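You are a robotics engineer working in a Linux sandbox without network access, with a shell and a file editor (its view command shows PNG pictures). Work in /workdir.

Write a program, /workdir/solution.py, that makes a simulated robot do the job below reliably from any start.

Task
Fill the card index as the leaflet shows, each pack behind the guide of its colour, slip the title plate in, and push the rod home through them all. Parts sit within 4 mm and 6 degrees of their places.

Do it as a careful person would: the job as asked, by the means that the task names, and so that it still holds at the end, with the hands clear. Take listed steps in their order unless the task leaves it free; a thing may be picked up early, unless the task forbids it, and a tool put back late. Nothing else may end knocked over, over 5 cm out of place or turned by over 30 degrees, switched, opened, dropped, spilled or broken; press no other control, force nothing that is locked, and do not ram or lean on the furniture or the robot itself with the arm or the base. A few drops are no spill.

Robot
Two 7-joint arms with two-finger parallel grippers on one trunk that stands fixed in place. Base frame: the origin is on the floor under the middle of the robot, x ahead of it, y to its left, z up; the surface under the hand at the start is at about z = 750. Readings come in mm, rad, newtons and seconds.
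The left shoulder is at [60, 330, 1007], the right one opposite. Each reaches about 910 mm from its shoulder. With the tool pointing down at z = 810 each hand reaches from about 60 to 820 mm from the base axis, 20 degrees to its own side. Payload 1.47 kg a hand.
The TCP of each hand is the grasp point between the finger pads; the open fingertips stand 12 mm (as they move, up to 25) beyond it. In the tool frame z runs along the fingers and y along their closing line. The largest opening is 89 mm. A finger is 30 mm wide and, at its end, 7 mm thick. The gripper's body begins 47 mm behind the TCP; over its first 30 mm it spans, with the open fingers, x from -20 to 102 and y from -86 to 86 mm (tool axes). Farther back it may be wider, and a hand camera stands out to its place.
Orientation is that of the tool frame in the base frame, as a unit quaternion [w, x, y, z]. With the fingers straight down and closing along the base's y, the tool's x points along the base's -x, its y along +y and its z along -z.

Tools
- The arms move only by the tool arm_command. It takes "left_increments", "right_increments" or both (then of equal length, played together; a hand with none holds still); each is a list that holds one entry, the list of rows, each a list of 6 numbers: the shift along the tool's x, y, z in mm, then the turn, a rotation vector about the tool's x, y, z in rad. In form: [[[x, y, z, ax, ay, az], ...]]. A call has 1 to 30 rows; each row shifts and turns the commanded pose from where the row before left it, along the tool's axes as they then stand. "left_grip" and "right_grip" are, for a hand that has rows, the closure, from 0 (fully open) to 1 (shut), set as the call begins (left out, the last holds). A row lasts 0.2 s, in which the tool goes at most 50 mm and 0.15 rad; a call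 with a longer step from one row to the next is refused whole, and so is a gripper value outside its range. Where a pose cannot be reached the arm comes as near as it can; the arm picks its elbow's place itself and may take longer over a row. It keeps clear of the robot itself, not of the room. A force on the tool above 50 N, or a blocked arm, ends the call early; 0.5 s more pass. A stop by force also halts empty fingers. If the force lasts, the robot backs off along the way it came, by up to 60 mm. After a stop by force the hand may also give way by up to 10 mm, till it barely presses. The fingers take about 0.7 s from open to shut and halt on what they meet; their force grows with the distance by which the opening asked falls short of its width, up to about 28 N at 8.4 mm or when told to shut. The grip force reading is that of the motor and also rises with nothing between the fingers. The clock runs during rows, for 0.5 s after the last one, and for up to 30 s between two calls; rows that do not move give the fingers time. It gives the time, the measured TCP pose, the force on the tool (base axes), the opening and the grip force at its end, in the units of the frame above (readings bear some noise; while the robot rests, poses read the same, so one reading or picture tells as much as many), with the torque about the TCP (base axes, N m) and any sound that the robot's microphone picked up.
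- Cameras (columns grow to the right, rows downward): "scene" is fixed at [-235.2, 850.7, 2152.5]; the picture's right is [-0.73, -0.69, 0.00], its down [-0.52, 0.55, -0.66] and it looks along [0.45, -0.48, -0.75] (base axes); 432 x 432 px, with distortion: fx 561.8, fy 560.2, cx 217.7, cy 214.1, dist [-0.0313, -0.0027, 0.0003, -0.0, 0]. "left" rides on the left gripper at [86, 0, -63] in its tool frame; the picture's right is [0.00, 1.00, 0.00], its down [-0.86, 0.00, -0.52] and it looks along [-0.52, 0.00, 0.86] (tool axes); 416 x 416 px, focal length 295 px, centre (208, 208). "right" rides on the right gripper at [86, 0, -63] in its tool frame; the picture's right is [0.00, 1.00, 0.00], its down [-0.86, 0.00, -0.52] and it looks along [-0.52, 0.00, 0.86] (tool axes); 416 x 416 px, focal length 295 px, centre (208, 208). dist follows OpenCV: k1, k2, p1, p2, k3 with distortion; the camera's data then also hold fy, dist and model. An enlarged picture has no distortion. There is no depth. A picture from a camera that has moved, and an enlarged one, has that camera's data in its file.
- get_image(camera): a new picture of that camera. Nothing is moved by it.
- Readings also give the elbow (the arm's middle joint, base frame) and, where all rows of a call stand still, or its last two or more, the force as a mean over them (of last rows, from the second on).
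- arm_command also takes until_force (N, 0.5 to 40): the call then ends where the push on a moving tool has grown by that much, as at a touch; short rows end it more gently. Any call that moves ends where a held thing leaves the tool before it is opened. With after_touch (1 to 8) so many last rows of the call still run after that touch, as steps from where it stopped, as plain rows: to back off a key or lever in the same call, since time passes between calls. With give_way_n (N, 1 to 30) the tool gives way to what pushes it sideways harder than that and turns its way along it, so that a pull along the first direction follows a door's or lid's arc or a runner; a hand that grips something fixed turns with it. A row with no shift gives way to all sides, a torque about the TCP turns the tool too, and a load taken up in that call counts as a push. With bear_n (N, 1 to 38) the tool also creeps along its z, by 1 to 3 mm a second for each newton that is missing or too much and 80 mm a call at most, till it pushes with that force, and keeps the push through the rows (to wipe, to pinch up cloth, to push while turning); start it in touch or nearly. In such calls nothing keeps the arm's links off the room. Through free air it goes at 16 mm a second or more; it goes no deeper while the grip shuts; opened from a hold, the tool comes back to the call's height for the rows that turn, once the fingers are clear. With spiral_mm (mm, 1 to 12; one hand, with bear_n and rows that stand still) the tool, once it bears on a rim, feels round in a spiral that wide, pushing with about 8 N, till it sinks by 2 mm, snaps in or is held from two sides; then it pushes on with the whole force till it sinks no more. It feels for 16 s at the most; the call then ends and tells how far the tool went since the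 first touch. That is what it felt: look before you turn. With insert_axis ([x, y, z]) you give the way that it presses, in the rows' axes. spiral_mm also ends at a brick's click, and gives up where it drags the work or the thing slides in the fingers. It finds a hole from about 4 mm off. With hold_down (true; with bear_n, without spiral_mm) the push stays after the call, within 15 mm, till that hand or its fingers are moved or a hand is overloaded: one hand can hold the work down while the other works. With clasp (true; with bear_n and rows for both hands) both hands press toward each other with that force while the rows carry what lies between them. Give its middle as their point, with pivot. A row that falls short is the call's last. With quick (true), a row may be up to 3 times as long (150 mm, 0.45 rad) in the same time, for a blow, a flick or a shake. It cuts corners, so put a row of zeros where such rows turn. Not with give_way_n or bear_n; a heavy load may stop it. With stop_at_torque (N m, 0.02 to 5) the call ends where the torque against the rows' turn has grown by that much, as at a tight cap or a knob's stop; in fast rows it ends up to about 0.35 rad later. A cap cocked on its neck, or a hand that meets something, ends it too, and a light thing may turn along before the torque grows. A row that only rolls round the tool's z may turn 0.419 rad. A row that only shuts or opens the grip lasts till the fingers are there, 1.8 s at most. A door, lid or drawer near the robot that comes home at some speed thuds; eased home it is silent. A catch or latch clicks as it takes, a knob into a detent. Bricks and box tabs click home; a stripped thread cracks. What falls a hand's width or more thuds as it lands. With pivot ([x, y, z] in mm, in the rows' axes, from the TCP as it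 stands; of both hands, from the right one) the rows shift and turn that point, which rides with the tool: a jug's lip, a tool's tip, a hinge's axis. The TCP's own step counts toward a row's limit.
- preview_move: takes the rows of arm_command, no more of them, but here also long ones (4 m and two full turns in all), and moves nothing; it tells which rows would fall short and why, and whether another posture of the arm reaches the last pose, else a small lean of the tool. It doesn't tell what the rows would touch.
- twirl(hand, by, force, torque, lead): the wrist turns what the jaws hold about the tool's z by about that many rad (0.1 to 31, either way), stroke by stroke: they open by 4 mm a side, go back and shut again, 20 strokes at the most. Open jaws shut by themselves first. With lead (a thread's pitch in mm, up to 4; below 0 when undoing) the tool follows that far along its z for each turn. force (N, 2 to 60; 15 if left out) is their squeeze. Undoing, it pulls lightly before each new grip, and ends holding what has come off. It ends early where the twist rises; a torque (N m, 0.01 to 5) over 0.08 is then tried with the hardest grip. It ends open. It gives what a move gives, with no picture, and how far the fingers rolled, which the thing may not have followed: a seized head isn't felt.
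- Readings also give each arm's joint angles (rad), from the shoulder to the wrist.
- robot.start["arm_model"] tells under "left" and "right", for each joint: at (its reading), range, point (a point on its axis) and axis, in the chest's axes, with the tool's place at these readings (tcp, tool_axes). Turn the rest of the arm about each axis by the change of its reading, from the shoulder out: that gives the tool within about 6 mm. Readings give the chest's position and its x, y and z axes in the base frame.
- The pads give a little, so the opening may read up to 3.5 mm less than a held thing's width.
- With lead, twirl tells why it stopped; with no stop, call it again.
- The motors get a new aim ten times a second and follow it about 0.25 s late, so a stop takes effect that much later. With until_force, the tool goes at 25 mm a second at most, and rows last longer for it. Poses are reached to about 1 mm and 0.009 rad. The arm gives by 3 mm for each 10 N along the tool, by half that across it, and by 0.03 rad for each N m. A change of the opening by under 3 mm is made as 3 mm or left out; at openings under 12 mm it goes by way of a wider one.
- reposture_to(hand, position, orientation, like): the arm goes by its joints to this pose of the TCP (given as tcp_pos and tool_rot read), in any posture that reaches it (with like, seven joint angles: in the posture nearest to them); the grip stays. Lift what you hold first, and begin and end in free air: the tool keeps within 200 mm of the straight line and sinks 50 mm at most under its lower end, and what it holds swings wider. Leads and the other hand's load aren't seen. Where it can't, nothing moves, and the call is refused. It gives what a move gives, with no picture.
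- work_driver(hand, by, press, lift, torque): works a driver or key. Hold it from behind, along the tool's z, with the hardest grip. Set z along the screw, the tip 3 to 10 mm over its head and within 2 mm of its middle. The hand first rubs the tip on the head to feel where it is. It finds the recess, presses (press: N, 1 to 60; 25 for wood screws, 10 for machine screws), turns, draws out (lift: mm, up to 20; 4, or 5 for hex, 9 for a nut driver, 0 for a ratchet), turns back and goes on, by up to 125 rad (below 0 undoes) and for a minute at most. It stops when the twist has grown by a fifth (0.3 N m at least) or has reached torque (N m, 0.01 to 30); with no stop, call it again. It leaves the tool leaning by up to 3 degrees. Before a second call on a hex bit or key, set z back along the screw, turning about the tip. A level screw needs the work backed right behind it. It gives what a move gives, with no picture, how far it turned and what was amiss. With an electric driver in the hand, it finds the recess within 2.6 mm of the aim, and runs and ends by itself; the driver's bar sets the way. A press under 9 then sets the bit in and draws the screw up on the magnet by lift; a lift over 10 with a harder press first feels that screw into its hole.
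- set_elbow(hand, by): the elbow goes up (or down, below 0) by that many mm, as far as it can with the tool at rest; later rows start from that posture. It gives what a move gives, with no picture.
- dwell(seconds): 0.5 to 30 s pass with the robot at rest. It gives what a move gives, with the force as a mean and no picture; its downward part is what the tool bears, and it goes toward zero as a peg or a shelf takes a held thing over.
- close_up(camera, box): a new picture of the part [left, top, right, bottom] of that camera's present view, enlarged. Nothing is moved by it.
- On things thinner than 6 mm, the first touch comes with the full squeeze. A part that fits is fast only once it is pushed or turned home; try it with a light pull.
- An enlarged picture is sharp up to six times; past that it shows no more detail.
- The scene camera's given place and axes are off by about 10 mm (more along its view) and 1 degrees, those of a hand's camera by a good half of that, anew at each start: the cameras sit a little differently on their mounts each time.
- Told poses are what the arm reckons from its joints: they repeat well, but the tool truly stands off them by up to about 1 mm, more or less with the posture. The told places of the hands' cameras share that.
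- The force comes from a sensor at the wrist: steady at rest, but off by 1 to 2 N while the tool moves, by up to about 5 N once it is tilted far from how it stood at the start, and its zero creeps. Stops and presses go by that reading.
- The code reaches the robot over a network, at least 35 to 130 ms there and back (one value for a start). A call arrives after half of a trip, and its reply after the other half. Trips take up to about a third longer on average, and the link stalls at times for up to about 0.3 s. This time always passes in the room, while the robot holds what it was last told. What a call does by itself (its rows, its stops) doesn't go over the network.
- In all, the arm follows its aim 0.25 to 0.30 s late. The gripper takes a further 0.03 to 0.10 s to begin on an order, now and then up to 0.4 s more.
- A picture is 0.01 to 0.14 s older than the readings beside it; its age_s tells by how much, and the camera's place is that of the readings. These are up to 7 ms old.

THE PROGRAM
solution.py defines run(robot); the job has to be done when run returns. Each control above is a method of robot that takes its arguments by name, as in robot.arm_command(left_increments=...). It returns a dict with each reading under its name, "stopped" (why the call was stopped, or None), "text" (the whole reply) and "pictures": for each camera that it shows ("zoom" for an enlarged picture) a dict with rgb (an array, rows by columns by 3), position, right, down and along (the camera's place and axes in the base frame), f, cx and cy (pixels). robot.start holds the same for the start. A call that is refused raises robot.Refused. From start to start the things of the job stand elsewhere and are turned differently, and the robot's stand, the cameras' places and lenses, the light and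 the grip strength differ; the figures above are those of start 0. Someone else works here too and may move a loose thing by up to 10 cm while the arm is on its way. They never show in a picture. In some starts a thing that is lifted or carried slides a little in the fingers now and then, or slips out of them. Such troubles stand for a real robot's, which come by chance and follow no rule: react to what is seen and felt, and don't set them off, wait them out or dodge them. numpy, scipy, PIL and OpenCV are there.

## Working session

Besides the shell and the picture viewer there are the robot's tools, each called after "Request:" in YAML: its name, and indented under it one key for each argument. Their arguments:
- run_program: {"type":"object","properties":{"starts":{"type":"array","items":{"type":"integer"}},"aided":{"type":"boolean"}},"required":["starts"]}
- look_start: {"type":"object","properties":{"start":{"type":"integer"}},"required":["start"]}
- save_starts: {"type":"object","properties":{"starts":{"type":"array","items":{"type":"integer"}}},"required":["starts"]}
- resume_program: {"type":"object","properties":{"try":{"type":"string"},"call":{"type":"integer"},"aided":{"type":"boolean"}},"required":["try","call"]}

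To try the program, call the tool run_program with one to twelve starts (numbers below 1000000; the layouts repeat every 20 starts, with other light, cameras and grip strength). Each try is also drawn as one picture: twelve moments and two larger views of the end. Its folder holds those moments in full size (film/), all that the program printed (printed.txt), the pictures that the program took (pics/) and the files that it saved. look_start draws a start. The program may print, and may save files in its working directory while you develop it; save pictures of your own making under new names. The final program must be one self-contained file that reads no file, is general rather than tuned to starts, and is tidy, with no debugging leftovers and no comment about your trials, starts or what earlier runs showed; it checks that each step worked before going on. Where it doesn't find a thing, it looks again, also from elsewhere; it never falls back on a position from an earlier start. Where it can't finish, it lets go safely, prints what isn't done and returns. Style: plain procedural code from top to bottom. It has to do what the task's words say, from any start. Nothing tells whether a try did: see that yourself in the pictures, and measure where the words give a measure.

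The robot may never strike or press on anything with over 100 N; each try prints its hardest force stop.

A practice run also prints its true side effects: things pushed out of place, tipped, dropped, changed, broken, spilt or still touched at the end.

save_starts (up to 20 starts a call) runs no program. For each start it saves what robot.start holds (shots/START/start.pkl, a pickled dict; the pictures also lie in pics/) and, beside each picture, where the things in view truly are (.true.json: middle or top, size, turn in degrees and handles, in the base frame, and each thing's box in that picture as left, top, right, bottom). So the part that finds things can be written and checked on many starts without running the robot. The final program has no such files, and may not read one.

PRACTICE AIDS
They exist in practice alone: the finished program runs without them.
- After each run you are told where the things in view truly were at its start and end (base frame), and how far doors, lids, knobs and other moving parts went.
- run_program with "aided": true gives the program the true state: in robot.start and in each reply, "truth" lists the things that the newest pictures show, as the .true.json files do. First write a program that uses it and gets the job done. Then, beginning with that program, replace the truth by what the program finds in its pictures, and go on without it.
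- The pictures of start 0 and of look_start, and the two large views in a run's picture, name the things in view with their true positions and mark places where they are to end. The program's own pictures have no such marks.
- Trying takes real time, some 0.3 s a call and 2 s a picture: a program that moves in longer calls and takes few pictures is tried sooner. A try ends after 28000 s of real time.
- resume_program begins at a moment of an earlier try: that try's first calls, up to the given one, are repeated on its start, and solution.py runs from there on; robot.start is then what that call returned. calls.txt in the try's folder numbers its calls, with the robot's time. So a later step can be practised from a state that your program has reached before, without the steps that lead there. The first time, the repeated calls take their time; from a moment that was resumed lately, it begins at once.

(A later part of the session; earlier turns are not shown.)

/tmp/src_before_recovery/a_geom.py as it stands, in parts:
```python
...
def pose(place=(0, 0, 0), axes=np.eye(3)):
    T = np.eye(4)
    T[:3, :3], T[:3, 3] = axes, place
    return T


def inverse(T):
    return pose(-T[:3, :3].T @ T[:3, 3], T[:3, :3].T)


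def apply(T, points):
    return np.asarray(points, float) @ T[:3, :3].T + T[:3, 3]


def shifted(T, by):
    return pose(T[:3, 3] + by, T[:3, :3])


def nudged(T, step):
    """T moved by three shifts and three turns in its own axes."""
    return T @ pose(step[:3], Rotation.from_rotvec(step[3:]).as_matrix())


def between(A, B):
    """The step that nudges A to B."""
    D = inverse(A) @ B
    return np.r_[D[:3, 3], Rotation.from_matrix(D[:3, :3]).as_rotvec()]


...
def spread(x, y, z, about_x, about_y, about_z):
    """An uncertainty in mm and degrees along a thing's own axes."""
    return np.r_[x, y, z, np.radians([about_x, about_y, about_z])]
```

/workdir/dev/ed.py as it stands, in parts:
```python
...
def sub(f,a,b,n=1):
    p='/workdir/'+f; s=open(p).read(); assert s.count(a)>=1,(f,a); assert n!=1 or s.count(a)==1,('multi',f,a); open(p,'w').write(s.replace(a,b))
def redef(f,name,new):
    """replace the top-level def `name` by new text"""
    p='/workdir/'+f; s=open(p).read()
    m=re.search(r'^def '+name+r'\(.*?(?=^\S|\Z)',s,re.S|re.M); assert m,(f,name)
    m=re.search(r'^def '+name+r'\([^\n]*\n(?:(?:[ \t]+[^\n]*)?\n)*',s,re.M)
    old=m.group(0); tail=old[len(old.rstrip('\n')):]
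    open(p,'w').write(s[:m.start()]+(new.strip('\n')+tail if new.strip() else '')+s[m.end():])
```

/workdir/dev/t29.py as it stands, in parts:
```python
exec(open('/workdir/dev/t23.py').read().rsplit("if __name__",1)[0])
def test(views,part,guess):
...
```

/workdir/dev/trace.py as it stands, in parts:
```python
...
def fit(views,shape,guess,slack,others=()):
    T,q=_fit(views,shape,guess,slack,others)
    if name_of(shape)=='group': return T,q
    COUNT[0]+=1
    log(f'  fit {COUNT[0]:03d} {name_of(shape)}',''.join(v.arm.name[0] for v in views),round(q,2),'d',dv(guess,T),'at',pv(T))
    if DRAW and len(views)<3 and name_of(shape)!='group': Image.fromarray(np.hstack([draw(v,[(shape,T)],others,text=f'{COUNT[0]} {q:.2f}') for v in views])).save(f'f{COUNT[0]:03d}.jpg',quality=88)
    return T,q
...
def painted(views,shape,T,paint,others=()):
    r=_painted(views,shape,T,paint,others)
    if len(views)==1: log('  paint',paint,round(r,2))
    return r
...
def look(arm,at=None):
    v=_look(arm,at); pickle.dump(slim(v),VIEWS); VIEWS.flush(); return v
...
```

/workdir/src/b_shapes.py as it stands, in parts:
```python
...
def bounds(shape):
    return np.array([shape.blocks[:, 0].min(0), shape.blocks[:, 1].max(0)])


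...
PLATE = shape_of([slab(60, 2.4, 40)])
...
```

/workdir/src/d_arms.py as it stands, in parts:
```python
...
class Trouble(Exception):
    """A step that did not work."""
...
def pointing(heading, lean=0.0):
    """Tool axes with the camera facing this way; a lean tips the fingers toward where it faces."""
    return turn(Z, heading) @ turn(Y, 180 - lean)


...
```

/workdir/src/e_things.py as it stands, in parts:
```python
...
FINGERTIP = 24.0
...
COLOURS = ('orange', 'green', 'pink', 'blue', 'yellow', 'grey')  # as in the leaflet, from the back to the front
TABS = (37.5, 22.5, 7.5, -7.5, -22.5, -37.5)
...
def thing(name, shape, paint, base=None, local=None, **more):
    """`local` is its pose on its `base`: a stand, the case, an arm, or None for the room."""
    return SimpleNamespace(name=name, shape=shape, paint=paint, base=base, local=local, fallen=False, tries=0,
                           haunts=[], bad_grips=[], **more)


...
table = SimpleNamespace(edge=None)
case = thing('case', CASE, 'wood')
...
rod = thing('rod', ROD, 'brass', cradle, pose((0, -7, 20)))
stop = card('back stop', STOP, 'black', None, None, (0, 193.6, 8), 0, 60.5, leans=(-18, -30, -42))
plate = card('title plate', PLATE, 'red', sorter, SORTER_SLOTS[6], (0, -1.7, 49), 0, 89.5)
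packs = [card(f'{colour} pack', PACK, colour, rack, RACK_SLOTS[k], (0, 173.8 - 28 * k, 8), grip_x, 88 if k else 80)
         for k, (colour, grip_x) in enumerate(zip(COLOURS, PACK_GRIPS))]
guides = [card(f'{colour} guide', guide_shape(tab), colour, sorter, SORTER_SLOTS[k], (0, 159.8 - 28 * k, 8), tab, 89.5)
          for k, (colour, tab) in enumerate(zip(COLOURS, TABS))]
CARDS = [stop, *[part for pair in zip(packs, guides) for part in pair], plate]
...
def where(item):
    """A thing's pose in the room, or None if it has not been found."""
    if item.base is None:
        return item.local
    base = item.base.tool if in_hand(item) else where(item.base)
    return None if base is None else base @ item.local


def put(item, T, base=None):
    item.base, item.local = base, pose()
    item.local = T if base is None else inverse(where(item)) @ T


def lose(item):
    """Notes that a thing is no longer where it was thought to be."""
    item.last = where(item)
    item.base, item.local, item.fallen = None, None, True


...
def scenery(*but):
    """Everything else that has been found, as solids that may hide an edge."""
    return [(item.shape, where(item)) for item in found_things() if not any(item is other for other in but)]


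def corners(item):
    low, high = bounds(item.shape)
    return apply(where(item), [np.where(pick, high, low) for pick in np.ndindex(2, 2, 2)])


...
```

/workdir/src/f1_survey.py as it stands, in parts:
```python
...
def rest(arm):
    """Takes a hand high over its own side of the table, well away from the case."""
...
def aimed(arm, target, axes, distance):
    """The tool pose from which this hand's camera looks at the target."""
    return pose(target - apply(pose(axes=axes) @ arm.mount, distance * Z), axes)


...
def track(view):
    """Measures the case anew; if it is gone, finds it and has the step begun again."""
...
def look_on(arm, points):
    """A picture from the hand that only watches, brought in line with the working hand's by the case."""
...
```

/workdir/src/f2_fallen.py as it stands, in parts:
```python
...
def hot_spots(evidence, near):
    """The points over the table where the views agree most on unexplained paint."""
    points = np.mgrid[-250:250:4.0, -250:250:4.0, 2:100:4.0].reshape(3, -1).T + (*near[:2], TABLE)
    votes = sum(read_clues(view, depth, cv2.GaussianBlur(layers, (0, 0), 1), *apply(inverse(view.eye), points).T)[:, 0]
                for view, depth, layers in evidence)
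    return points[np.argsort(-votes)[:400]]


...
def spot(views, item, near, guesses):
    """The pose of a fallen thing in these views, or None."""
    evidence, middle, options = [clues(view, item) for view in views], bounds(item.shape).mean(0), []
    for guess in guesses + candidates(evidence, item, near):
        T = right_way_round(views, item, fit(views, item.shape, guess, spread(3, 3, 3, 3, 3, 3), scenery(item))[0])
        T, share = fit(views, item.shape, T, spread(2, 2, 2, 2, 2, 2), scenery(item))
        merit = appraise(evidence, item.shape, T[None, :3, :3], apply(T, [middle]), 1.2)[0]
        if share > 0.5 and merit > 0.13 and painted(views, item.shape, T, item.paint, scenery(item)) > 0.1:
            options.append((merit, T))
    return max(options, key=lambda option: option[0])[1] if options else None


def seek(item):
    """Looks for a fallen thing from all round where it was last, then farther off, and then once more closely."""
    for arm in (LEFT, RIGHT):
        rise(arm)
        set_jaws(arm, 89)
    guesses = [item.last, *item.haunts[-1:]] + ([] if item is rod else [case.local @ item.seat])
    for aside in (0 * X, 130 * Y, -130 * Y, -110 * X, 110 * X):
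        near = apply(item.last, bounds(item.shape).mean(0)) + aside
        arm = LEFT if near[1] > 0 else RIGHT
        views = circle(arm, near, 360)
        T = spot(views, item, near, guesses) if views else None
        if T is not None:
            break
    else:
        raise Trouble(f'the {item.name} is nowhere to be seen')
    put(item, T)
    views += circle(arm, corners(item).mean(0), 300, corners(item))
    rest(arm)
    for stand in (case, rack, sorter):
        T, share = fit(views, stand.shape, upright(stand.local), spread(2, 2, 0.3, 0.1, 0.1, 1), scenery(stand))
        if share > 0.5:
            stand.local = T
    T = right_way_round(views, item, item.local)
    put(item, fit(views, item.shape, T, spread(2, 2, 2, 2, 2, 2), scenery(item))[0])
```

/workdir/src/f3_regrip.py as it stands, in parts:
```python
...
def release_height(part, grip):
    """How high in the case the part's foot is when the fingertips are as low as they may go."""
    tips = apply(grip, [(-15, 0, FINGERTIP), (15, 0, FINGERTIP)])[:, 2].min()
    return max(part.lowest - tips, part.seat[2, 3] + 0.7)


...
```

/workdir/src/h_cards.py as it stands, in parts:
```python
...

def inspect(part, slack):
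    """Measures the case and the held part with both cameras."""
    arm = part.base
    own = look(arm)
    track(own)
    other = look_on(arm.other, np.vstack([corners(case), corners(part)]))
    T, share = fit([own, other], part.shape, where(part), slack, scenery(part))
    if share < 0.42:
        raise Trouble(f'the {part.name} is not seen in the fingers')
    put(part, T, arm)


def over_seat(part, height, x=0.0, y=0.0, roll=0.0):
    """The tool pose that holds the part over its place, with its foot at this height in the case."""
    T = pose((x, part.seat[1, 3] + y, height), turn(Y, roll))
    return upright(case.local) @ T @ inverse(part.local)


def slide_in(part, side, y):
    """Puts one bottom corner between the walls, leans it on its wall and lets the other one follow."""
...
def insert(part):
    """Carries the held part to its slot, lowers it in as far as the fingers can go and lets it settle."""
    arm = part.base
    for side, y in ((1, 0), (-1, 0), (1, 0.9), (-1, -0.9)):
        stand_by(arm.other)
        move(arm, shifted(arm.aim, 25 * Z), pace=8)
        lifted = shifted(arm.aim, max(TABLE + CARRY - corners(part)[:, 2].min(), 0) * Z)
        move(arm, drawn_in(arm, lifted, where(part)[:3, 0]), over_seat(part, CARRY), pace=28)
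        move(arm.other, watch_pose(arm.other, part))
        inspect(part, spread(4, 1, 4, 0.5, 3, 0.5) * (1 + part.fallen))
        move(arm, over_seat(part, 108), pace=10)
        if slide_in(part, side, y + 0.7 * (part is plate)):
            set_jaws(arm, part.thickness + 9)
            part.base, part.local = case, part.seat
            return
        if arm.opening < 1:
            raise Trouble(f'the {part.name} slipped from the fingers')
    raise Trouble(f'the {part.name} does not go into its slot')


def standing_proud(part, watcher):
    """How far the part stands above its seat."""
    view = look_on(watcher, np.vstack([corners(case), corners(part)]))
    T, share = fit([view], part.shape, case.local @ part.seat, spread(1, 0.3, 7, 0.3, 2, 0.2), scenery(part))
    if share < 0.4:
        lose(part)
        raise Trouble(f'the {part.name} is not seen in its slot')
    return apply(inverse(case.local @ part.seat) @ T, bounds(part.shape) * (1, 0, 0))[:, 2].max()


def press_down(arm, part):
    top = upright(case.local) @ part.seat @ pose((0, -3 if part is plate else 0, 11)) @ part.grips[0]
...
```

```bash
cd /workdir && cat src/g_case.py src/i_rod.py src/j_run.py; cat dev/mk.sh dev/rsum.sh dev/sum.sh dev/rs.sh; cat dev/trace.py dev/rec.py dev/proto.py dev/stat1.py
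```

```text
# ---------------------------------------------------------------- turning the case to face the robot

CASE_MIDDLE = np.array([0, 104, 0])


def outline(item):
    """Points along the edge of a thing's footprint."""
    a, b, d, c = corners(item)[::2, :2]
    return np.vstack([np.linspace(p, q, 24) for p, q in ((a, b), (b, c), (c, d), (d, a))])


def clearance(places, points, half_width, y0, y1):
    """For each (x, y, yaw) of the case: the gap between the points and a rectangle in its frame."""
    offsets = (points @ (1, 1j) - (places[:, :2] @ (1, 1j))[:, None]) * np.exp(-1j * np.radians(places[:, 2:]))
    dx, dy = abs(offsets.real) - half_width, abs(offsets.imag - (y0 + y1) / 2) - (y1 - y0) / 2
    return (np.hypot(np.maximum(dx, 0), np.maximum(dy, 0)) + np.minimum(np.maximum(dx, dy), 0)).min(1)


def work_place():
    """A pose for the case between the stands, in reach of both hands, with room in front for the rod."""
    stands = np.vstack([outline(rack), outline(sorter)])
    everything = np.vstack([stands, outline(stop), outline(rod), outline(cradle)])
    wanted = max(table.edge + 90, 380)
    places = np.array(list(product(np.arange(max(table.edge + 10, 380), wanted + 31, 10),
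                                   np.arange(-160, 161, 8), np.arange(-110, -69, 5))), float)
    room = np.minimum(clearance(places, everything, 62, -6, 214), clearance(places, stands, 25, -260, 0))
    merit = np.minimum(room, 45) - abs(places - (wanted, 0, -90)) @ (0.2, 0.05, 0.3)
    for arm, rearmost in ((LEFT, 170j), (RIGHT, 37 + 162j)):
        hand = places[:, :2] @ (1, 1j) + np.exp(1j * np.radians(places[:, 2])) * rearmost
        merit -= 2 * np.maximum(abs(hand - arm.points[0, :2] @ (1, 1j)) - 670, 0)
    if room[merit.argmax()] < 8:
        raise Trouble('there is no room to turn the case')
    x, y, yaw = places[merit.argmax()]
    return pose((x, y, TABLE), turn(Z, yaw))


def case_route(start, goal, pivot, angle, step=30):
    """Poses of the case on the table's level: to the pivot, round its middle there, and on to the goal."""
    a, b = apply(start, CASE_MIDDLE), apply(goal, CASE_MIDDLE)
    turning = [(pivot, part) for part in np.linspace(0, angle, int(abs(angle) / step) + 2)]
    stages = [(a, 0), ((a + pivot) / 2, 0), *turning, ((pivot + b) / 2, angle), (b, angle)]
    return [pose(place, turn(Z, yaw_of(start) + part)) @ pose(-CASE_MIDDLE) for place, part in stages]


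def turning_places(start, goal, angle):
    """Where and how high to turn the case: low down where there is most room, or else over the other things."""
    everything = np.vstack([outline(item) for item in (rack, sorter, stop, rod, cradle)])
    middle, options = apply(goal, CASE_MIDDLE), []
    for x, y in product(range(140, 231, 15), range(-80, 81, 16)):
        pivot = np.array([table.edge + x, middle[1] + y, TABLE])
        places = np.array([(*T[:2, 3], yaw_of(T)) for T in case_route(start, goal, pivot, angle, 10)])
        room = clearance(places, everything, 62, -6, 214).min()
        options.append((min(room, 40) - np.linalg.norm(pivot - middle) / 20, room, pivot))
    _, room, pivot = max(options, key=lambda option: option[0])
    return [(pivot, 35 if room > 20 else CARRY), (middle, CARRY)]


def plan_turn(goal):
    """The arm, its hold on a side wall, the way round, the pivot and the height that turn the case most easily."""
    start, options = upright(case.local), []
    short = wrap(yaw_of(goal) - yaw_of(start))
    for angle in (short, short - 360 * np.sign(short)):
        for (pivot, height), arm, wall, heading, lean in product(turning_places(start, goal, angle), (LEFT, RIGHT),
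                                                                 (54.5, -54.5), (90, 270), (0, -15)):
            grip = pose((wall, 103.6, 54), pointing(heading, lean))
            x, y, _ = (start @ grip)[:3, 3]
            room = min(gap(hand_shape(36), T @ grip, scenery(case)) for T in (start, goal))
            effort = np.hypot(x - 60, y - 330 * arm.side) + x + 2 * abs(angle) + 5 * abs(lean) + 3 * height
            options.append((effort - 20 * min(room, 20), arm, grip, angle, pivot, height))
    for _, arm, grip, angle, pivot, height in sorted(options, key=lambda option: option[0]):
        route = case_route(start, goal, pivot, angle)
        if can_follow(arm, [shifted(T @ grip, height * Z) for T in route] + [goal @ grip]):
            return arm, grip, [shifted(T, height * Z) for T in route[1:]]
    raise Trouble('the case is out of reach')


def turn_case():
    """Sets the empty case down with its front toward the robot."""
    if case.base is not None:
        let_go(case.base)
        locate(case)
    goal = work_place()
    arm, grip, route = plan_turn(goal)
    rest(arm.other)
    swing(arm, shifted(case.local @ grip, 200 * Z))
    set_jaws(arm, 36)
    for height in (130, 55):
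        move(arm, shifted(upright(case.local) @ grip, height * Z))
        track(look(arm))
    start = upright(case.local)
    grasp(arm, case, start @ grip, grip, 32, 13.6)
    lifted = shifted(start, (route[0][2, 3] - TABLE) * Z)
    move(arm, *[T @ grip for T in (lifted, *route, shifted(goal, 35 * Z))], pace=20)
    glide(arm, goal @ grip, pace=4, until_force=9)
    set_jaws(arm, 36)
    put(case, goal)
    rise(arm)
    track(look(arm))
    rest(arm)


# ---------------------------------------------------------------- the rod

HOLE = 20.0
ROD_TIP = 117.5
ROD_HOME = 212.5
ROD_GRIP = -44.0


def rod_at(depth, height=0.0):
    """The rod's pose in line with the holes, its tip this far into the case."""
    return upright(case.local) @ pose((0, depth - ROD_TIP, HOLE + height))


def fetch_rod(arm):
    T = where(rod)
    for tilt in (0, 10, 20, 30):
        grip = rod_grip(ROD_GRIP, -tilt, 7)
        if in_reach(arm, shifted(T @ grip, 25 * X)):
            break
    rest(arm.other)
    swing(arm, shifted(T @ grip, 190 * Z))
    set_jaws(arm, 17)
    for height in (170, 55):
        move(arm, shifted(upright(T) @ grip, height * Z))
        T, share = fit([look(arm)], ROD, T, spread(3, 3, 0.5, 0.2, 0.01, 1))
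        if share < 0.42:
            look_again(rod)
    grasp(arm, rod, upright(T) @ grip, grip, 18, ROD_WIDTH)


def side_view(arm, lean):
    target = apply(case.local, (0, -15, HOLE))
    glide(arm, aimed(arm, target, pointing(yaw_of(case.local), lean), 340))
    return look_on(arm, apply(case.local, [(0, -200, HOLE), (60, 130, 0), (-60, 130, 90)]))


def bring_rod(arm):
    """Turns the held rod, knob toward the robot, and brings its tip before the front hole."""
    down = rod.local[2, :3]
    rod.local = rod.local @ pose(axes=turn(Y, np.degrees(np.arctan2(-down[0], -down[2]))))
    move(arm, shifted(arm.aim, 20 * Z), pace=8)
    move(arm, shifted(arm.aim, max(TABLE + CARRY + 15 - corners(rod)[:, 2].min() - 6, 0) * Z), pace=25)
    first, pivot = yaw_of(where(rod)), (max(440, table.edge + 150), -230, TABLE + CARRY + 15)
    short = wrap(yaw_of(case.local) - first)
    for angle in (short, short - 360 * np.sign(short)):
        turning = [pose(pivot, turn(Z, first + part)) @ pose(-ROD_GRIP * Y)
                   for part in np.linspace(0, angle, 6) if abs(angle) > 45]
        route = [T @ inverse(rod.local) for T in (*turning, rod_at(-25, 115), rod_at(-25, 40))]
        if can_follow(arm, [drawn_in(arm, arm.aim), *route]):
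            break
    else:
        carry(arm, aloft(arm, route[-1]))
        route = route[-2:]
    move(arm, *route, pace=28)
    if glide(arm, rod_at(-16) @ inverse(rod.local), pace=5, until_force=5):
        raise Trouble('the rod met something before the case')


def enter_rod(arm):
    """Lines the rod up by views from the side and from above, and feeds it in as far as the fingers can go."""
    away = pose((450, case.local[1, 3] + 300, 1080), pointing(-90))
    swing(arm.other, away)
    for attempt in range(5):
        views = [side_view(arm.other, lean) for lean in (-10, 24)]
        move(arm.other, away)
        T, share = fit(views, ROD, where(rod), spread(1.5, 3, 3, 2, 0.01, 0.5), scenery(rod))
        if share < 0.45:
            raise Trouble('the rod is not seen in the fingers')
        put(rod, T, arm)
        move(arm, rod_at(-14) @ inverse(rod.local), rod_at(-8) @ inverse(rod.local), pace=5)
        if attempt > 0:
            if not glide(arm, rod_at(128) @ inverse(rod.local), pace=3, until_force=3):
                break
            move(arm, rod_at(-12) @ inverse(rod.local), pace=4)
    else:
        raise Trouble('the rod does not go through the holes')
    set_jaws(arm, 20)
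    put(rod, rod_at(128), case)
    move(arm, shifted(arm.aim, 40 * Z), pace=20)


def pusher(depth, height=0.0):
    """The tool pose whose shut fingers touch the knob of a rod that is in by this depth."""
    return rod_at(depth, height) @ pose((0, -ROD_TIP - 15, FINGERTIP - 11), pointing(90))


def push_rod(arm):
    """Pushes on the knob till the collar is seen to bear on the case."""
    set_jaws(arm, 0)
    for beyond in (1.5, 2.5, 4):
        behind = rod.local[1, 3] + ROD_TIP - 12
        move(arm, pusher(behind, 40))
        if glide(arm, pusher(behind), pace=5, until_force=5):
            raise Trouble('the fingers met something behind the rod')
        glide(arm, pusher(ROD_HOME + beyond), pace=3, until_force=1 + beyond)
        reached = apply(inverse(case.local) @ arm.tool, -15 * X)[1] + 2 * ROD_TIP
        move(arm, pusher(reached - 15), pusher(reached - 90, 40), pace=20)
        put(rod, rod_at(min(reached, ROD_HOME)), case)
        away = arm.other.aim
        view = side_view(arm.other, 30)
        move(arm.other, away)
        T, share = fit([view], ROD, where(rod), spread(1, 3, 1, 0.2, 0.01, 0.2), scenery(rod))
        if share > 0.45:
            put(rod, T, case)
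            if rod.local[1, 3] + ROD_TIP > ROD_HOME - 1.2:
                return
    raise Trouble('the rod does not go home')


def thread_rod(rod):
    arm = RIGHT
    if in_hand(rod) and arm.opening < 1:
        lose(rod)
    if where(rod) is None:
        seek(rod)
    if rod.base is not case:
        if rod.base is cradle:
            fetch_rod(arm)
        elif not in_hand(rod):
            pick_up(rod)
        bring_rod(arm)
        enter_rod(arm)
    push_rod(arm)


# ---------------------------------------------------------------- the job

def persist(robot, step, *parts):
    """Does a step, and begins it again after trouble unless that keeps coming back; tells whether it was done."""
    troubles = []
    while len(troubles) < 24 and all(troubles.count(trouble) < 8 for trouble in troubles):
        for part in parts:
            part.tries = len(troubles)
        try:
            step(*parts)
            return True
        except (Trouble, robot.Refused) as trouble:
            print(f'Trouble: {trouble}')
            troubles.append(str(trouble))
    return False


def clear_away():
    for arm in (RIGHT, LEFT):
        let_go(arm)
    for arm in (LEFT, RIGHT):
        rest(arm)


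def run(robot):
    connect(robot)
    steps = [('finding the parts', survey), ('turning the case', turn_case),
             *[(part.name, file_card, part) for part in CARDS], ('rod', thread_rod, rod)]
    while steps and persist(robot, *steps[0][1:]):
        steps.pop(0)
    persist(robot, clear_away)
    print('Not done: ' + ', '.join(step[0] for step in steps) if steps else 'The card index is filled.')
#!/bin/bash
cd /workdir
if [ -z "$1" ]; then cat src/*.py > solution.py; else cat src/*.py dev/hooks.py dev/draw.py "$@" > solution.py; fi
python3 -m py_compile solution.py && wc -l solution.py
#!/bin/bash
for r in /workdir/runs/$1_*; do echo "## $(basename $r): $(tail -1 $r/printed.txt | cut -c1-80)"; grep -E '^(DROP |REC|TROUBLE)|SHORT|STOP' $r/log.txt | grep -v 'changed by as much' | grep -v 'TROUBLE.*held thing left' | sed 's/  */ /g; s/\(\.[0-9]\)[0-9]/\1/g' | cut -c1-${2:-150}; done
#!/bin/bash
for r in /workdir/runs/$1_*; do echo "## $(basename $r) $(grep MEM $r/log.txt)"; awk '/^==/{s=$0} /STOP|SHORT|ELBOW|TROUBLE/{ if ($0 !~ /changed by as much/ || s !~ /thread_rod|turn_case/) print substr(s,4,12) ": " substr($0,1,'${2:-110}')}' $r/log.txt | grep -v 'TROUBLE.*did not get there (stopped'; done
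#!/bin/bash
# rs.sh RUN CALL 'steps'
cd /workdir; echo "def run(robot): resume(robot,'/workdir/runs/$1/cp$2.pkl',$3)" > /tmp/rs.py; dev/mk.sh dev/trace.py dev/proto.py /tmp/rs.py
import glob
_fit=fit; COUNT=[0]; DRAW=True
def name_of(shape):
    n=[t.name for t in THINGS if t.shape is shape]
    return (n[0] if len(n)==1 else 'pack') if n else 'group'
_bm=best_match
def best_match(item,views,slack):
    r=_bm(item,views,slack); log('  match',item.name,round(r[1],2),pv(r[0])); return r
def fit(views,shape,guess,slack,others=()):
    T,q=_fit(views,shape,guess,slack,others)
    if name_of(shape)=='group': return T,q
    COUNT[0]+=1
    log(f'  fit {COUNT[0]:03d} {name_of(shape)}',''.join(v.arm.name[0] for v in views),round(q,2),'d',dv(guess,T),'at',pv(T))
    if DRAW and len(views)<3 and name_of(shape)!='group': Image.fromarray(np.hstack([draw(v,[(shape,T)],others,text=f'{COUNT[0]} {q:.2f}') for v in views])).save(f'f{COUNT[0]:03d}.jpg',quality=88)
    return T,q
ELB={'left':400,'right':400}
_read=read; LAST=[None]
def read(reply):
    s=_read(reply); LAST[0]=reply
    if s: log('  STOP',reply['time_s'],s[:150])
    for h in ('left','right'):
        e=reply.get(h+'_elbow')
        if e is not None and abs(e[1])>ELB[h]+5 and reply['time_s']>12: ELB[h]=abs(e[1]); log('  ELBOW',h,e,reply['time_s'])
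    if 'sound' in reply and reply['sound']: log('  SOUND',reply['time_s'],reply['sound'])
    return s
_glide=glide
def glide(arm,*goals,**o):
    s=_glide(arm,*goals,**o)
    if 'until_force' in o or s: log('  glide',LAST[0]['time_s'],arm.name,o,'miss',dv(goals[-1],arm.tool),'F',arm.force,'w',arm.opening,bool(s))
    if s=='out of reach': log('  SHORT',arm.name,pv(arm.tool),'goal',pv(goals[-1]),'other',pv(arm.other.tool),[l for l in LAST[0]['text'].split('\n') if not l.startswith(('left_','right_','chest','time'))][:3],'J',LEFT.joints,RIGHT.joints)
    return s
_jaws=set_jaws
def set_jaws(arm,opening):
    _jaws(arm,opening); log('  jaws',LAST[0]['time_s'],arm.name,opening,arm.opening,LAST[0][arm.name+'_gripper_force'],'F',arm.force)
_settle=settle
def settle(arm,goal,tip=(0,0,0)):
    t=LAST[0]['time_s']; _settle(arm,goal,tip); log('  settle',arm.name,round(LAST[0]['time_s']-t,1),(apply(arm.tool,tip)-apply(goal,tip)).round(2),round(apart(arm.tool,goal)[1],2),'F',arm.force,'w',arm.opening,'j3',arm.joints[2])
_painted=painted
def painted(views,shape,T,paint,others=()):
    r=_painted(views,shape,T,paint,others)
    if len(views)==1: log('  paint',paint,round(r,2))
    return r
_look=look; VIEWS=open('views.pks','wb')
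def look(arm,at=None):
    v=_look(arm,at); pickle.dump(slim(v),VIEWS); VIEWS.flush(); return v
def slim(v): return dict(rgb=v.rgb.astype('u1'),f=v.f,cx=v.centre[0]+.5,cy=v.centre[1]+.5,eye=v.eye,tool=v.tool,hand=v.arm.name,hands=[(s.blocks,T) for s,T in v.hands])
class Counted:
    def __init__(s,r,start=None,n=0): s.r=r; s.start=start or r.start; s.n=n; s.Refused=r.Refused
    def __getattr__(s,k):
        def call(**a):
            s.n+=1; return getattr(s.r,k)(**a)
        return call
def _named(): return {t.name:t for t in THINGS+[LEFT,RIGHT]}
class _P(pickle.Pickler):
    def persistent_id(s,o): return o.name if any(o is t for t in _named().values()) else ('MOUNT' if o is MOUNT else None)
class _U(pickle.Unpickler):
    def persistent_load(s,k): return MOUNT if k=='MOUNT' else _named()[k]
def checkpoint(tag):
    R=LEFT.robot
    if R.n<45 or not glob.glob('start.pkl'): pickle.dump(R.start,open('start.pkl','wb'))
    keep=lambda t:{k:v for k,v in vars(t).items() if k not in ('shape','robot','grips','seat','lowest','paint')}
    _P(open(f'cp{R.n}.pkl','wb')).dump(dict(n=R.n,table=vars(table),all={k:keep(t) for k,t in _named().items()}))
    log('==',tag,'call',R.n,'t',LAST[0]['time_s'])
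def restore(robot,path):
    d=_U(open(path,'rb')).load(); connect(Counted(robot,pickle.load(open(path.rsplit('/',1)[0]+'/start.pkl','rb')),d['n']))
    vars(table).update(d['table'])
    for k,v in d['all'].items(): vars(_named()[k]).update(v)

# ---- recovery logging
SN=[0]
def snap(tag):
    SN[0]+=1; p=LEFT.robot.close_up(camera='scene',box=[120,130,330,340])['pictures']['zoom']['rgb']; Image.fromarray(p).save(f's{SN[0]:02d}_{tag}.jpg')
def _tell(grip,width): return f"w{width} at {apply(grip,fingertip(width)*Z).round()} dir {grip[:3,2].round(1)} cam {grip[:3,0].round(1)}"
_seek=seek
def seek(item):
    global DRAW
    DRAW=False; t=time.process_time()
    try: _seek(item)
    finally: DRAW=True
    log('REC seek',item.name,pv(where(item)),'in case',pv(inverse(case.local)@where(item)),f'cpu {time.process_time()-t:.0f}')
_spot=spot
def spot(views,item,near,guesses):
    T=_spot(views,item,near,guesses); SN[0]+=1
    Image.fromarray(np.hstack([draw(v,[(item.shape,T)] if T is not None else [],scenery(item),s=1) for v in views])).save(f's{SN[0]:02d}_spot.jpg'); return T
_pp=plan_pick
def plan_pick(item,skews):
    t=time.process_time(); r=_pp(item,skews); log('REC plan',len(skews),f'cpu {time.process_time()-t:.0f}',r and (r.arm.name,_tell(r.grip,r.width),float(r.opening),r.skew[1,1:3].round(1))); return r
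_drag=drag
def drag(item,arm,a,b): log('REC drag',arm.name,(b-a)[:2,3].round(),a[:3,2].round(1)); _drag(item,arm,a,b)
_ph=plan_handover
def plan_handover(part):
    r=_ph(part); log('REC hand',_tell(r[0],part.thickness),pv(r[1])); return r
_persist=persist; _run=run
def persist(robot,step,*parts):
    if LAST[0]['time_s']>0: checkpoint(parts[0].name if parts else step.__name__)
    def logged(*p):
        try: step(*p)
        except Exception as e: log('TROUBLE',LAST[0]['time_s'],'call',LEFT.robot.n,e); raise
    return _persist(robot,logged,*parts)
def run(robot):
    _run(Counted(robot))
    import resource; log('MEM',resource.getrusage(0).ru_maxrss//1024)

RESUME=None
def resume(robot,path,steps):
    restore(robot,path); read(robot.start)
    for s in steps:
        if not persist(LEFT.robot,*s): break
import glob,re,sys,numpy as np
np.set_printoptions(precision=1,suppress=True,linewidth=200,sign=' ',floatmode='fixed')
rows=[]; proud=[]
for r in sorted(glob.glob('/workdir/runs/0[234]*_*')):
    if not glob.glob(r+'/log.txt') or r.split('/')[-1][:3]<sys.argv[1]: continue
    for sec in open(r+'/log.txt').read().split('\n== ')[1:]:
        name=sec.split(' call')[0]
        if not any(k in name for k in ('guide','pack','plate','stop')): continue
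        first=sec.split('TROUBLE')[0]
        d=[np.array(m.split(),float) for m in re.findall(r'fit \d+ (?:\w+ guide|pack|title plate|back stop) (?:rl|lr) \S+ d \[(.*?)\]',first)]
        g=re.findall(r"'pace': 2, 'until_force': 5.*(True|False)",sec)
        if len(d)>=2 and g: rows.append((r.split('/')[-1],name,d[0]+d[1],g.count('True')))
        for m in re.finditer(r'fit \d+ (?:\w+ guide|pack|title plate|back stop) [lr] (\S+) d \[(.*?)\].*\n?',sec.split("'until_force': 7")[-1]): proud.append((r.split('/')[-1],name,float(m.group(1)),np.array(m.group(2).split(),float)))
for kind in ('guide','pack','plate','stop'):
    R=[x for x in rows if kind in x[1]]; D=np.array([x[2] for x in R])
    print(kind,len(R),'blocked',sum(x[3]>0 for x in R),'mean',D.mean(0),'sd',D.std(0))
    for x in R:
        if x[3]: print('   ',*x)
for name in sorted({p[1] for p in proud}):
    P=[p for p in proud if p[1]==name]; s=np.array([p[2] for p in P]); z=np.array([p[3][2] for p in P])
    print(name,len(P),'share min/10%/med',np.percentile(s,[0,10,50]).round(2).tolist(),'z',np.percentile(z,[0,10,50,90,100]))
```

```bash
cd /workdir && export OMP_NUM_THREADS=1 OPENBLAS_NUM_THREADS=1; python3 dev/stat1.py 034; ls runs | tail -30; ls dev; cat dev/ed.py
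```

```text
guide 117 blocked 19 mean [-2.0  0.9  0.2  0.5 -0.0 -0.0] sd [ 2.8  0.6  0.9  0.4  0.7  0.4]
    039_start219 pink guide [-0.1  0.3  0.1 -0.1  0.3  0.1] 1
    039_start221 yellow guide [-2.4  1.3  0.9  0.8  0.5  0.8] 1
    040_start300 orange guide [-8.6  2.2 -0.7  0.2 -1.4 -0.8] 2
    040_start300 pink guide [ 0.8  1.9  1.4  0.4 -0.3 -0.5] 28
    040_start303 pink guide [ 1.0  0.5  0.8 -0.0 -0.4 -0.6] 2
    040_start304 orange guide [-0.6 -0.2 -0.1  0.4 -0.4  0.9] 2
    040_start304 pink guide [ 0.1  0.4  0.9  0.5  0.1  0.8] 1
    041_start300 orange guide [-8.4  1.8  0.4  0.0 -1.2 -0.8] 2
    041_start300 green guide [-1.3  2.0  1.1  0.3 -0.6 -0.9] 32
    041_start303 orange guide [-4.6  1.2  0.2  0.2 -0.6 -0.6] 2
    041_start303 green guide [-7.1  1.3 -0.1  0.3 -0.8 -0.5] 2
    041_start303 pink guide [-3.9  1.0  0.6  0.3 -0.7 -0.4] 2
    041_start304 orange guide [-4.6  1.8 -1.1  0.3 -0.4 -0.6] 2
    041_start304 green guide [-1.1 -0.0  0.0  0.5 -0.0  0.8] 1
    041_start304 blue guide [-3.4  0.6  0.5  0.5  0.2  0.8] 1
    042_start106 orange guide [-3.5  1.6 -0.3  0.6 -0.7 -0.1] 2
    042_start106 grey guide [-1.1 -0.1  0.5 -0.2  0.7 -0.1] 3
    042_start211 pink guide [ 0.8  0.0  0.6  0.8 -0.3 -0.2] 13
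    042_start300 orange guide [-5.6  1.3 -0.1  1.1 -0.6  0.7] 30
pack 127 blocked 6 mean [-0.3 -0.1 -0.3 -0.0  0.1 -0.1] sd [ 1.4  0.4  1.3  0.3  0.9  0.2]
    040_start304 green pack [-0.2 -0.4  0.6 -0.5 -0.2 -0.2] 1
    040_start304 yellow pack [-5.0 -0.6  0.2 -0.6  0.1 -0.1] 1
    040_start304 grey pack [-1.8 -0.3  0.4 -0.3 -0.1 -0.3] 1
    040_start305 blue pack [-0.8  0.2  1.3 -0.3 -0.0  0.4] 1
    041_start303 blue pack [ 0.3 -0.4  0.4 -0.2  0.1  0.0] 2
    042_start307 grey pack [ 0.5 -0.2  0.9 -0.1 -0.2 -0.3] 1
plate 9 blocked 0 mean [-1.1  0.3  1.5  0.2 -0.2 -0.1] sd [ 3.1  0.5  0.6  0.2  0.2  0.5]
stop 24 blocked 0 mean [ 0.7  0.5  0.6  0.5  0.0 -0.1] sd [ 0.7  0.2  1.0  0.1  0.2  0.2]
back stop 27 share min/10%/med [0.64, 0.71, 0.79] z [-1.0 -0.8 -0.6 -0.4 -0.4]
blue guide 22 share min/10%/med [0.6, 0.6, 0.67] z [-1.0 -0.6  0.5  0.7  0.8]
blue pack 22 share min/10%/med [0.55, 0.62, 0.74] z [-0.1  0.1  0.5  0.7  1.0]
green guide 29 share min/10%/med [0.54, 0.55, 0.69] z [-1.0 -0.7  0.0  0.5  0.7]
green pack 26 share min/10%/med [0.62, 0.68, 0.74] z [-0.2  0.1  0.4  0.8  1.1]
grey guide 23 share min/10%/med [0.37, 0.44, 0.65] z [-13.6 -12.2   0.1   1.4   1.4]
grey pack 22 share min/10%/med [0.49, 0.53, 0.67] z [-0.3 -0.1  0.1  0.5  0.6]
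orange guide 30 share min/10%/med [0.49, 0.5, 0.62] z [-1.3 -0.9 -0.4  0.1  0.4]
orange pack 27 share min/10%/med [0.62, 0.68, 0.73] z [ 0.1  0.1  0.3  0.6  0.9]
pink guide 30 share min/10%/med [0.47, 0.59, 0.7] z [-1.0 -0.0  0.2  0.6  1.0]
pink pack 23 share min/10%/med [0.56, 0.62, 0.73] z [-0.1  0.2  0.4  0.7  0.8]
title plate 22 share min/10%/med [0.6, 0.67, 0.74] z [-1.0 -0.8 -0.5  0.0  1.0]
yellow guide 22 share min/10%/med [0.61, 0.62, 0.66] z [-0.8 -0.8  0.8  1.2  1.4]
yellow pack 22 share min/10%/med [0.67, 0.69, 0.73] z [-0.0  0.1  0.5  0.7  0.8]
035_start218
035_start219
035_start220
035_start221
035_start222
035_start223
036_start222
037_start218
038_start218
039_start218
039_start219
039_start220
039_start221
039_start222
039_start223
040_start300
040_start301
040_start302
040_start303
040_start304
040_start305
040_start306
040_start307
041_start300
041_start303
041_start304
042_start106
042_start211
042_start300
042_start307
base.py
casecams.pkl
collect.py
collect2.py
dist.py
draw.py
drop.py
drop2.py
ed.py
exp1.py
exp2.py
exp3.py
falls.pkl
fitgeo.py
hooks.py
judge.py
lib.py
mk.sh
mont.py
plan.py
proto.py
rec.py
rect.py
rs.sh
rsum.sh
show.py
stat1.py
sum.sh
t1.py
t10.py
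t11.py
t12.py
t13.py
t14.py
t15.py
t16.py
t17.py
t18.py
t19.py
t2.py
t20.py
t21.py
t23.py
t24.py
t25.py
t26.py
t27.py
t28.py
t29.py
t3.py
t4.py
t5.py
t6.py
t7.py
t8.py
t9.py
trace.py
import re
def sub(f,a,b,n=1):
    p='/workdir/'+f; s=open(p).read(); assert s.count(a)>=1,(f,a); assert n!=1 or s.count(a)==1,('multi',f,a); open(p,'w').write(s.replace(a,b))
def redef(f,name,new):
    """replace the top-level def `name` by new text"""
    p='/workdir/'+f; s=open(p).read()
    m=re.search(r'^def '+name+r'\(.*?(?=^\S|\Z)',s,re.S|re.M); assert m,(f,name)
    m=re.search(r'^def '+name+r'\([^\n]*\n(?:(?:[ \t]+[^\n]*)?\n)*',s,re.M)
    old=m.group(0); tail=old[len(old.rstrip('\n')):]
    open(p,'w').write(s[:m.start()]+(new.strip('\n')+tail if new.strip() else '')+s[m.end():])
```

```bash
cd /workdir && cp -r src /tmp/src_before_fix && cat > /tmp/e.py <<'EOF'
import sys; sys.path.insert(0,'/workdir/dev')
from ed import *
redef('src/e_things.py','card','''
def card(name, shape, paint, base, local, seat, grip_x, lowest, bias=0.0, leans=(0,)):
    """A part that is held by its faces at the top.

    `lowest` is how far down the fingertips may go in the case, `bias` how far behind its seat it is aimed."""
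    _, thickness, height = np.ptp(bounds(shape), axis=0)
    grips = [pose((grip_x, 0, height - 11), pointing(180, lean)) @ pose(-FINGERTIP * Z) for lean in leans]
    return thing(name, shape, paint, base, local, seat=pose(seat), grips=grips, thickness=thickness, lowest=lowest,
                 bias=bias, rim=76.0 if shape is PLATE else 51.6)
''')
sub('src/e_things.py',"(0, 193.6, 8), 0, 60.5, leans=","(0, 193.6, 8), 0, 60.5, bias=-0.4, leans=")
sub('src/e_things.py',"(0, -1.7, 49), 0, 89.5)","(0, -1.7, 49), 0, 89.5, bias=0.4)")
sub('src/e_things.py',"""(0, 159.8 - 28 * k, 8), tab, 89.5)
          for k, (colour, tab) in enumerate(zip(COLOURS, TABS))]""","""(0, 159.8 - 28 * k, 8), tab, 89.5,
               bias=-1.2) for k, (colour, tab) in enumerate(zip(COLOURS, TABS))]""")
redef('src/h_cards.py','inspect','''
def inspect(part, slack):
    """Measures the case and the held part with both cameras; between the pads it can only shift in its own plane."""
    arm = part.base
    own = look(arm)
    track(own)
    other = look_on(arm.other, np.vstack([corners(case), corners(part)]))
    T, share = fit([own, other], part.shape, where(part), slack, scenery(part))
    if share < 0.42:
        raise Trouble(f'the {part.name} is not seen in the fingers')
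    put(part, nudged(where(part), between(where(part), T) * (1, 0, 1, 0, 1, 0)), arm)
''')
sub('src/h_cards.py',"part.seat[1, 3] + y, height)","part.seat[1, 3] + part.bias + y, height)")
sub('src/h_cards.py',"((1, 0), (-1, 0), (1, 0.9), (-1, -0.9)):","((1, 0), (-1, 0), (1, 0.9), (-1, -0.9), (1, -1.6), (-1, 1.6)):")
sub('src/h_cards.py',"""        if slide_in(part, side, y + 0.7 * (part is plate)):
""","""        if slide_in(part, side, y):
            part.drop = release_height(part, inverse(part.local)) - part.seat[2, 3]
""")
redef('src/h_cards.py','standing_proud','''
def standing_proud(part, watcher):
    """How far the part stands above its seat: at most by the drop that was left when the fingers opened."""
    view = look_on(watcher, np.vstack([corners(case), corners(part)]))
    halfway = case.local @ shifted(part.seat, part.drop / 2 * Z)
    T, share = fit([view], part.shape, halfway, spread(1, 0.3, 1 + part.drop / 3, 0.3, 2, 0.2), scenery(part))
    if share < 0.35:
        lose(part)
        raise Trouble(f'the {part.name} is not seen in its slot')
    return apply(inverse(case.local @ part.seat) @ T, bounds(part.shape) * (1, 0, 0))[:, 2].max()
''')
sub('src/f2_fallen.py',"""    votes = sum(read_clues""","""    points = points[points[:, 0] > table.edge]
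    votes = sum(read_clues""")
sub('src/f2_fallen.py',"""        if share > 0.5 and merit > 0.13 and painted(views, item.shape, T, item.paint, scenery(item)) > 0.1:
""","""        tint = painted(views, item.shape, T, item.paint, scenery(item))
        if share > 0.5 and merit > 0.13 and tint > 0.1 and apply(T, middle)[0] > table.edge:
""")
sub('src/f2_fallen.py','''def seek(item):''','''def seen_in_seat(views, part):
    others = scenery(part)
    T, share = fit(views, part.shape, case.local @ part.seat, spread(1, 0.5, 1, 0.5, 0.5, 0.5), others)
    return share > 0.48 and painted(views, part.shape, T, part.paint, others) > 0.1


def seek(item):''')
sub('src/f2_fallen.py',"""        T = spot(views, item, near, guesses) if views else None
""","""        if item is not rod and seen_in_seat(views, item):
            put(item, case.local @ item.seat)
            return rest(arm)
        T = spot(views, item, near, guesses) if views else None
""")
EOF
python3 /tmp/e.py && dev/mk.sh dev/trace.py dev/proto.py dev/rec.py; awk 'length>120{print FILENAME": "FNR}' src/*.py; cat dev/t29.py | head -60
```

```text
1864 solution.py
exec(open('/workdir/dev/t23.py').read().rsplit("if __name__",1)[0])
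def test(views,part,guess):
    T,share=fit(views,part.shape,guess,spread(1,0.5,1,0.5,0.5,0.5),scenery(part))
    ev=[clues(v,part) for v in views]
    pts=apply(T,core(part.shape,400)); vals=np.concatenate([read_clues(*e,*apply(inverse(e[0].eye),pts).T)[:,0] for e in ev]); vals=vals[vals!=0]
    return f's{share:.2f} p{painted(views,part.shape,T,part.paint,scenery(part)):.2f} c{vals.mean():.2f} a{appraise(ev,part.shape,T[None,:3,:3],apply(T,[bounds(part.shape).mean(0)]),1.2)[0]:.2f}'
def one(k):
    item,last,views=load_fall(FALLS[k]); item.base=item.local=None
    s=f'{k} {item.name:13s} absent '+test(views,item,case.local@item.seat)
    i=[c is item for c in CARDS].index(True)
    if i:
        put(item,P[k]); p=CARDS[i-1]; s+=f' | {p.name:13s} present '+test(views,p,case.local@p.seat)
    return s
if __name__=='__main__':
    from multiprocessing import Pool
    for s in Pool(2).imap(one,range(len(FALLS))): print(s.replace('0.','.'),flush=True)
    r='/workdir/runs/040_start306'; V=load_views('040_start306'); connect(SimpleNamespace(start=pickle.load(open(r+'/start.pkl','rb'))))
    d=_U(open(f'{r}/cp576.pkl','rb')).load(); vars(table).update(d['table'])
    for n,v in d['all'].items(): vars(_named()[n]).update(v)
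    calls=[l for l in open(r+'/calls.txt')]; print(calls[5][:100])
    n=sum(('get_image' in l or 'close_up' in l) for l in calls if l.split()[0].rstrip(':').isdigit() and int(l.split()[0].rstrip(':'))<=612)
    g=guides[5]; print(n,[round(v['f']) for v in V[n-2:n+5]],test([fat(v) for v in V[n:n+4]],g,case.local@g.seat))
    v=fat(V[n-1]); T,_=fit([v],CASE,case.local,spread(2.5,2.5,1.5,.3,.3,.5),scenery(case)); T,s=fit([v],g.shape,T@g.seat,spread(1,.3,1.2,.3,2,.2),[(loaded(case),T)]); print(s)
```

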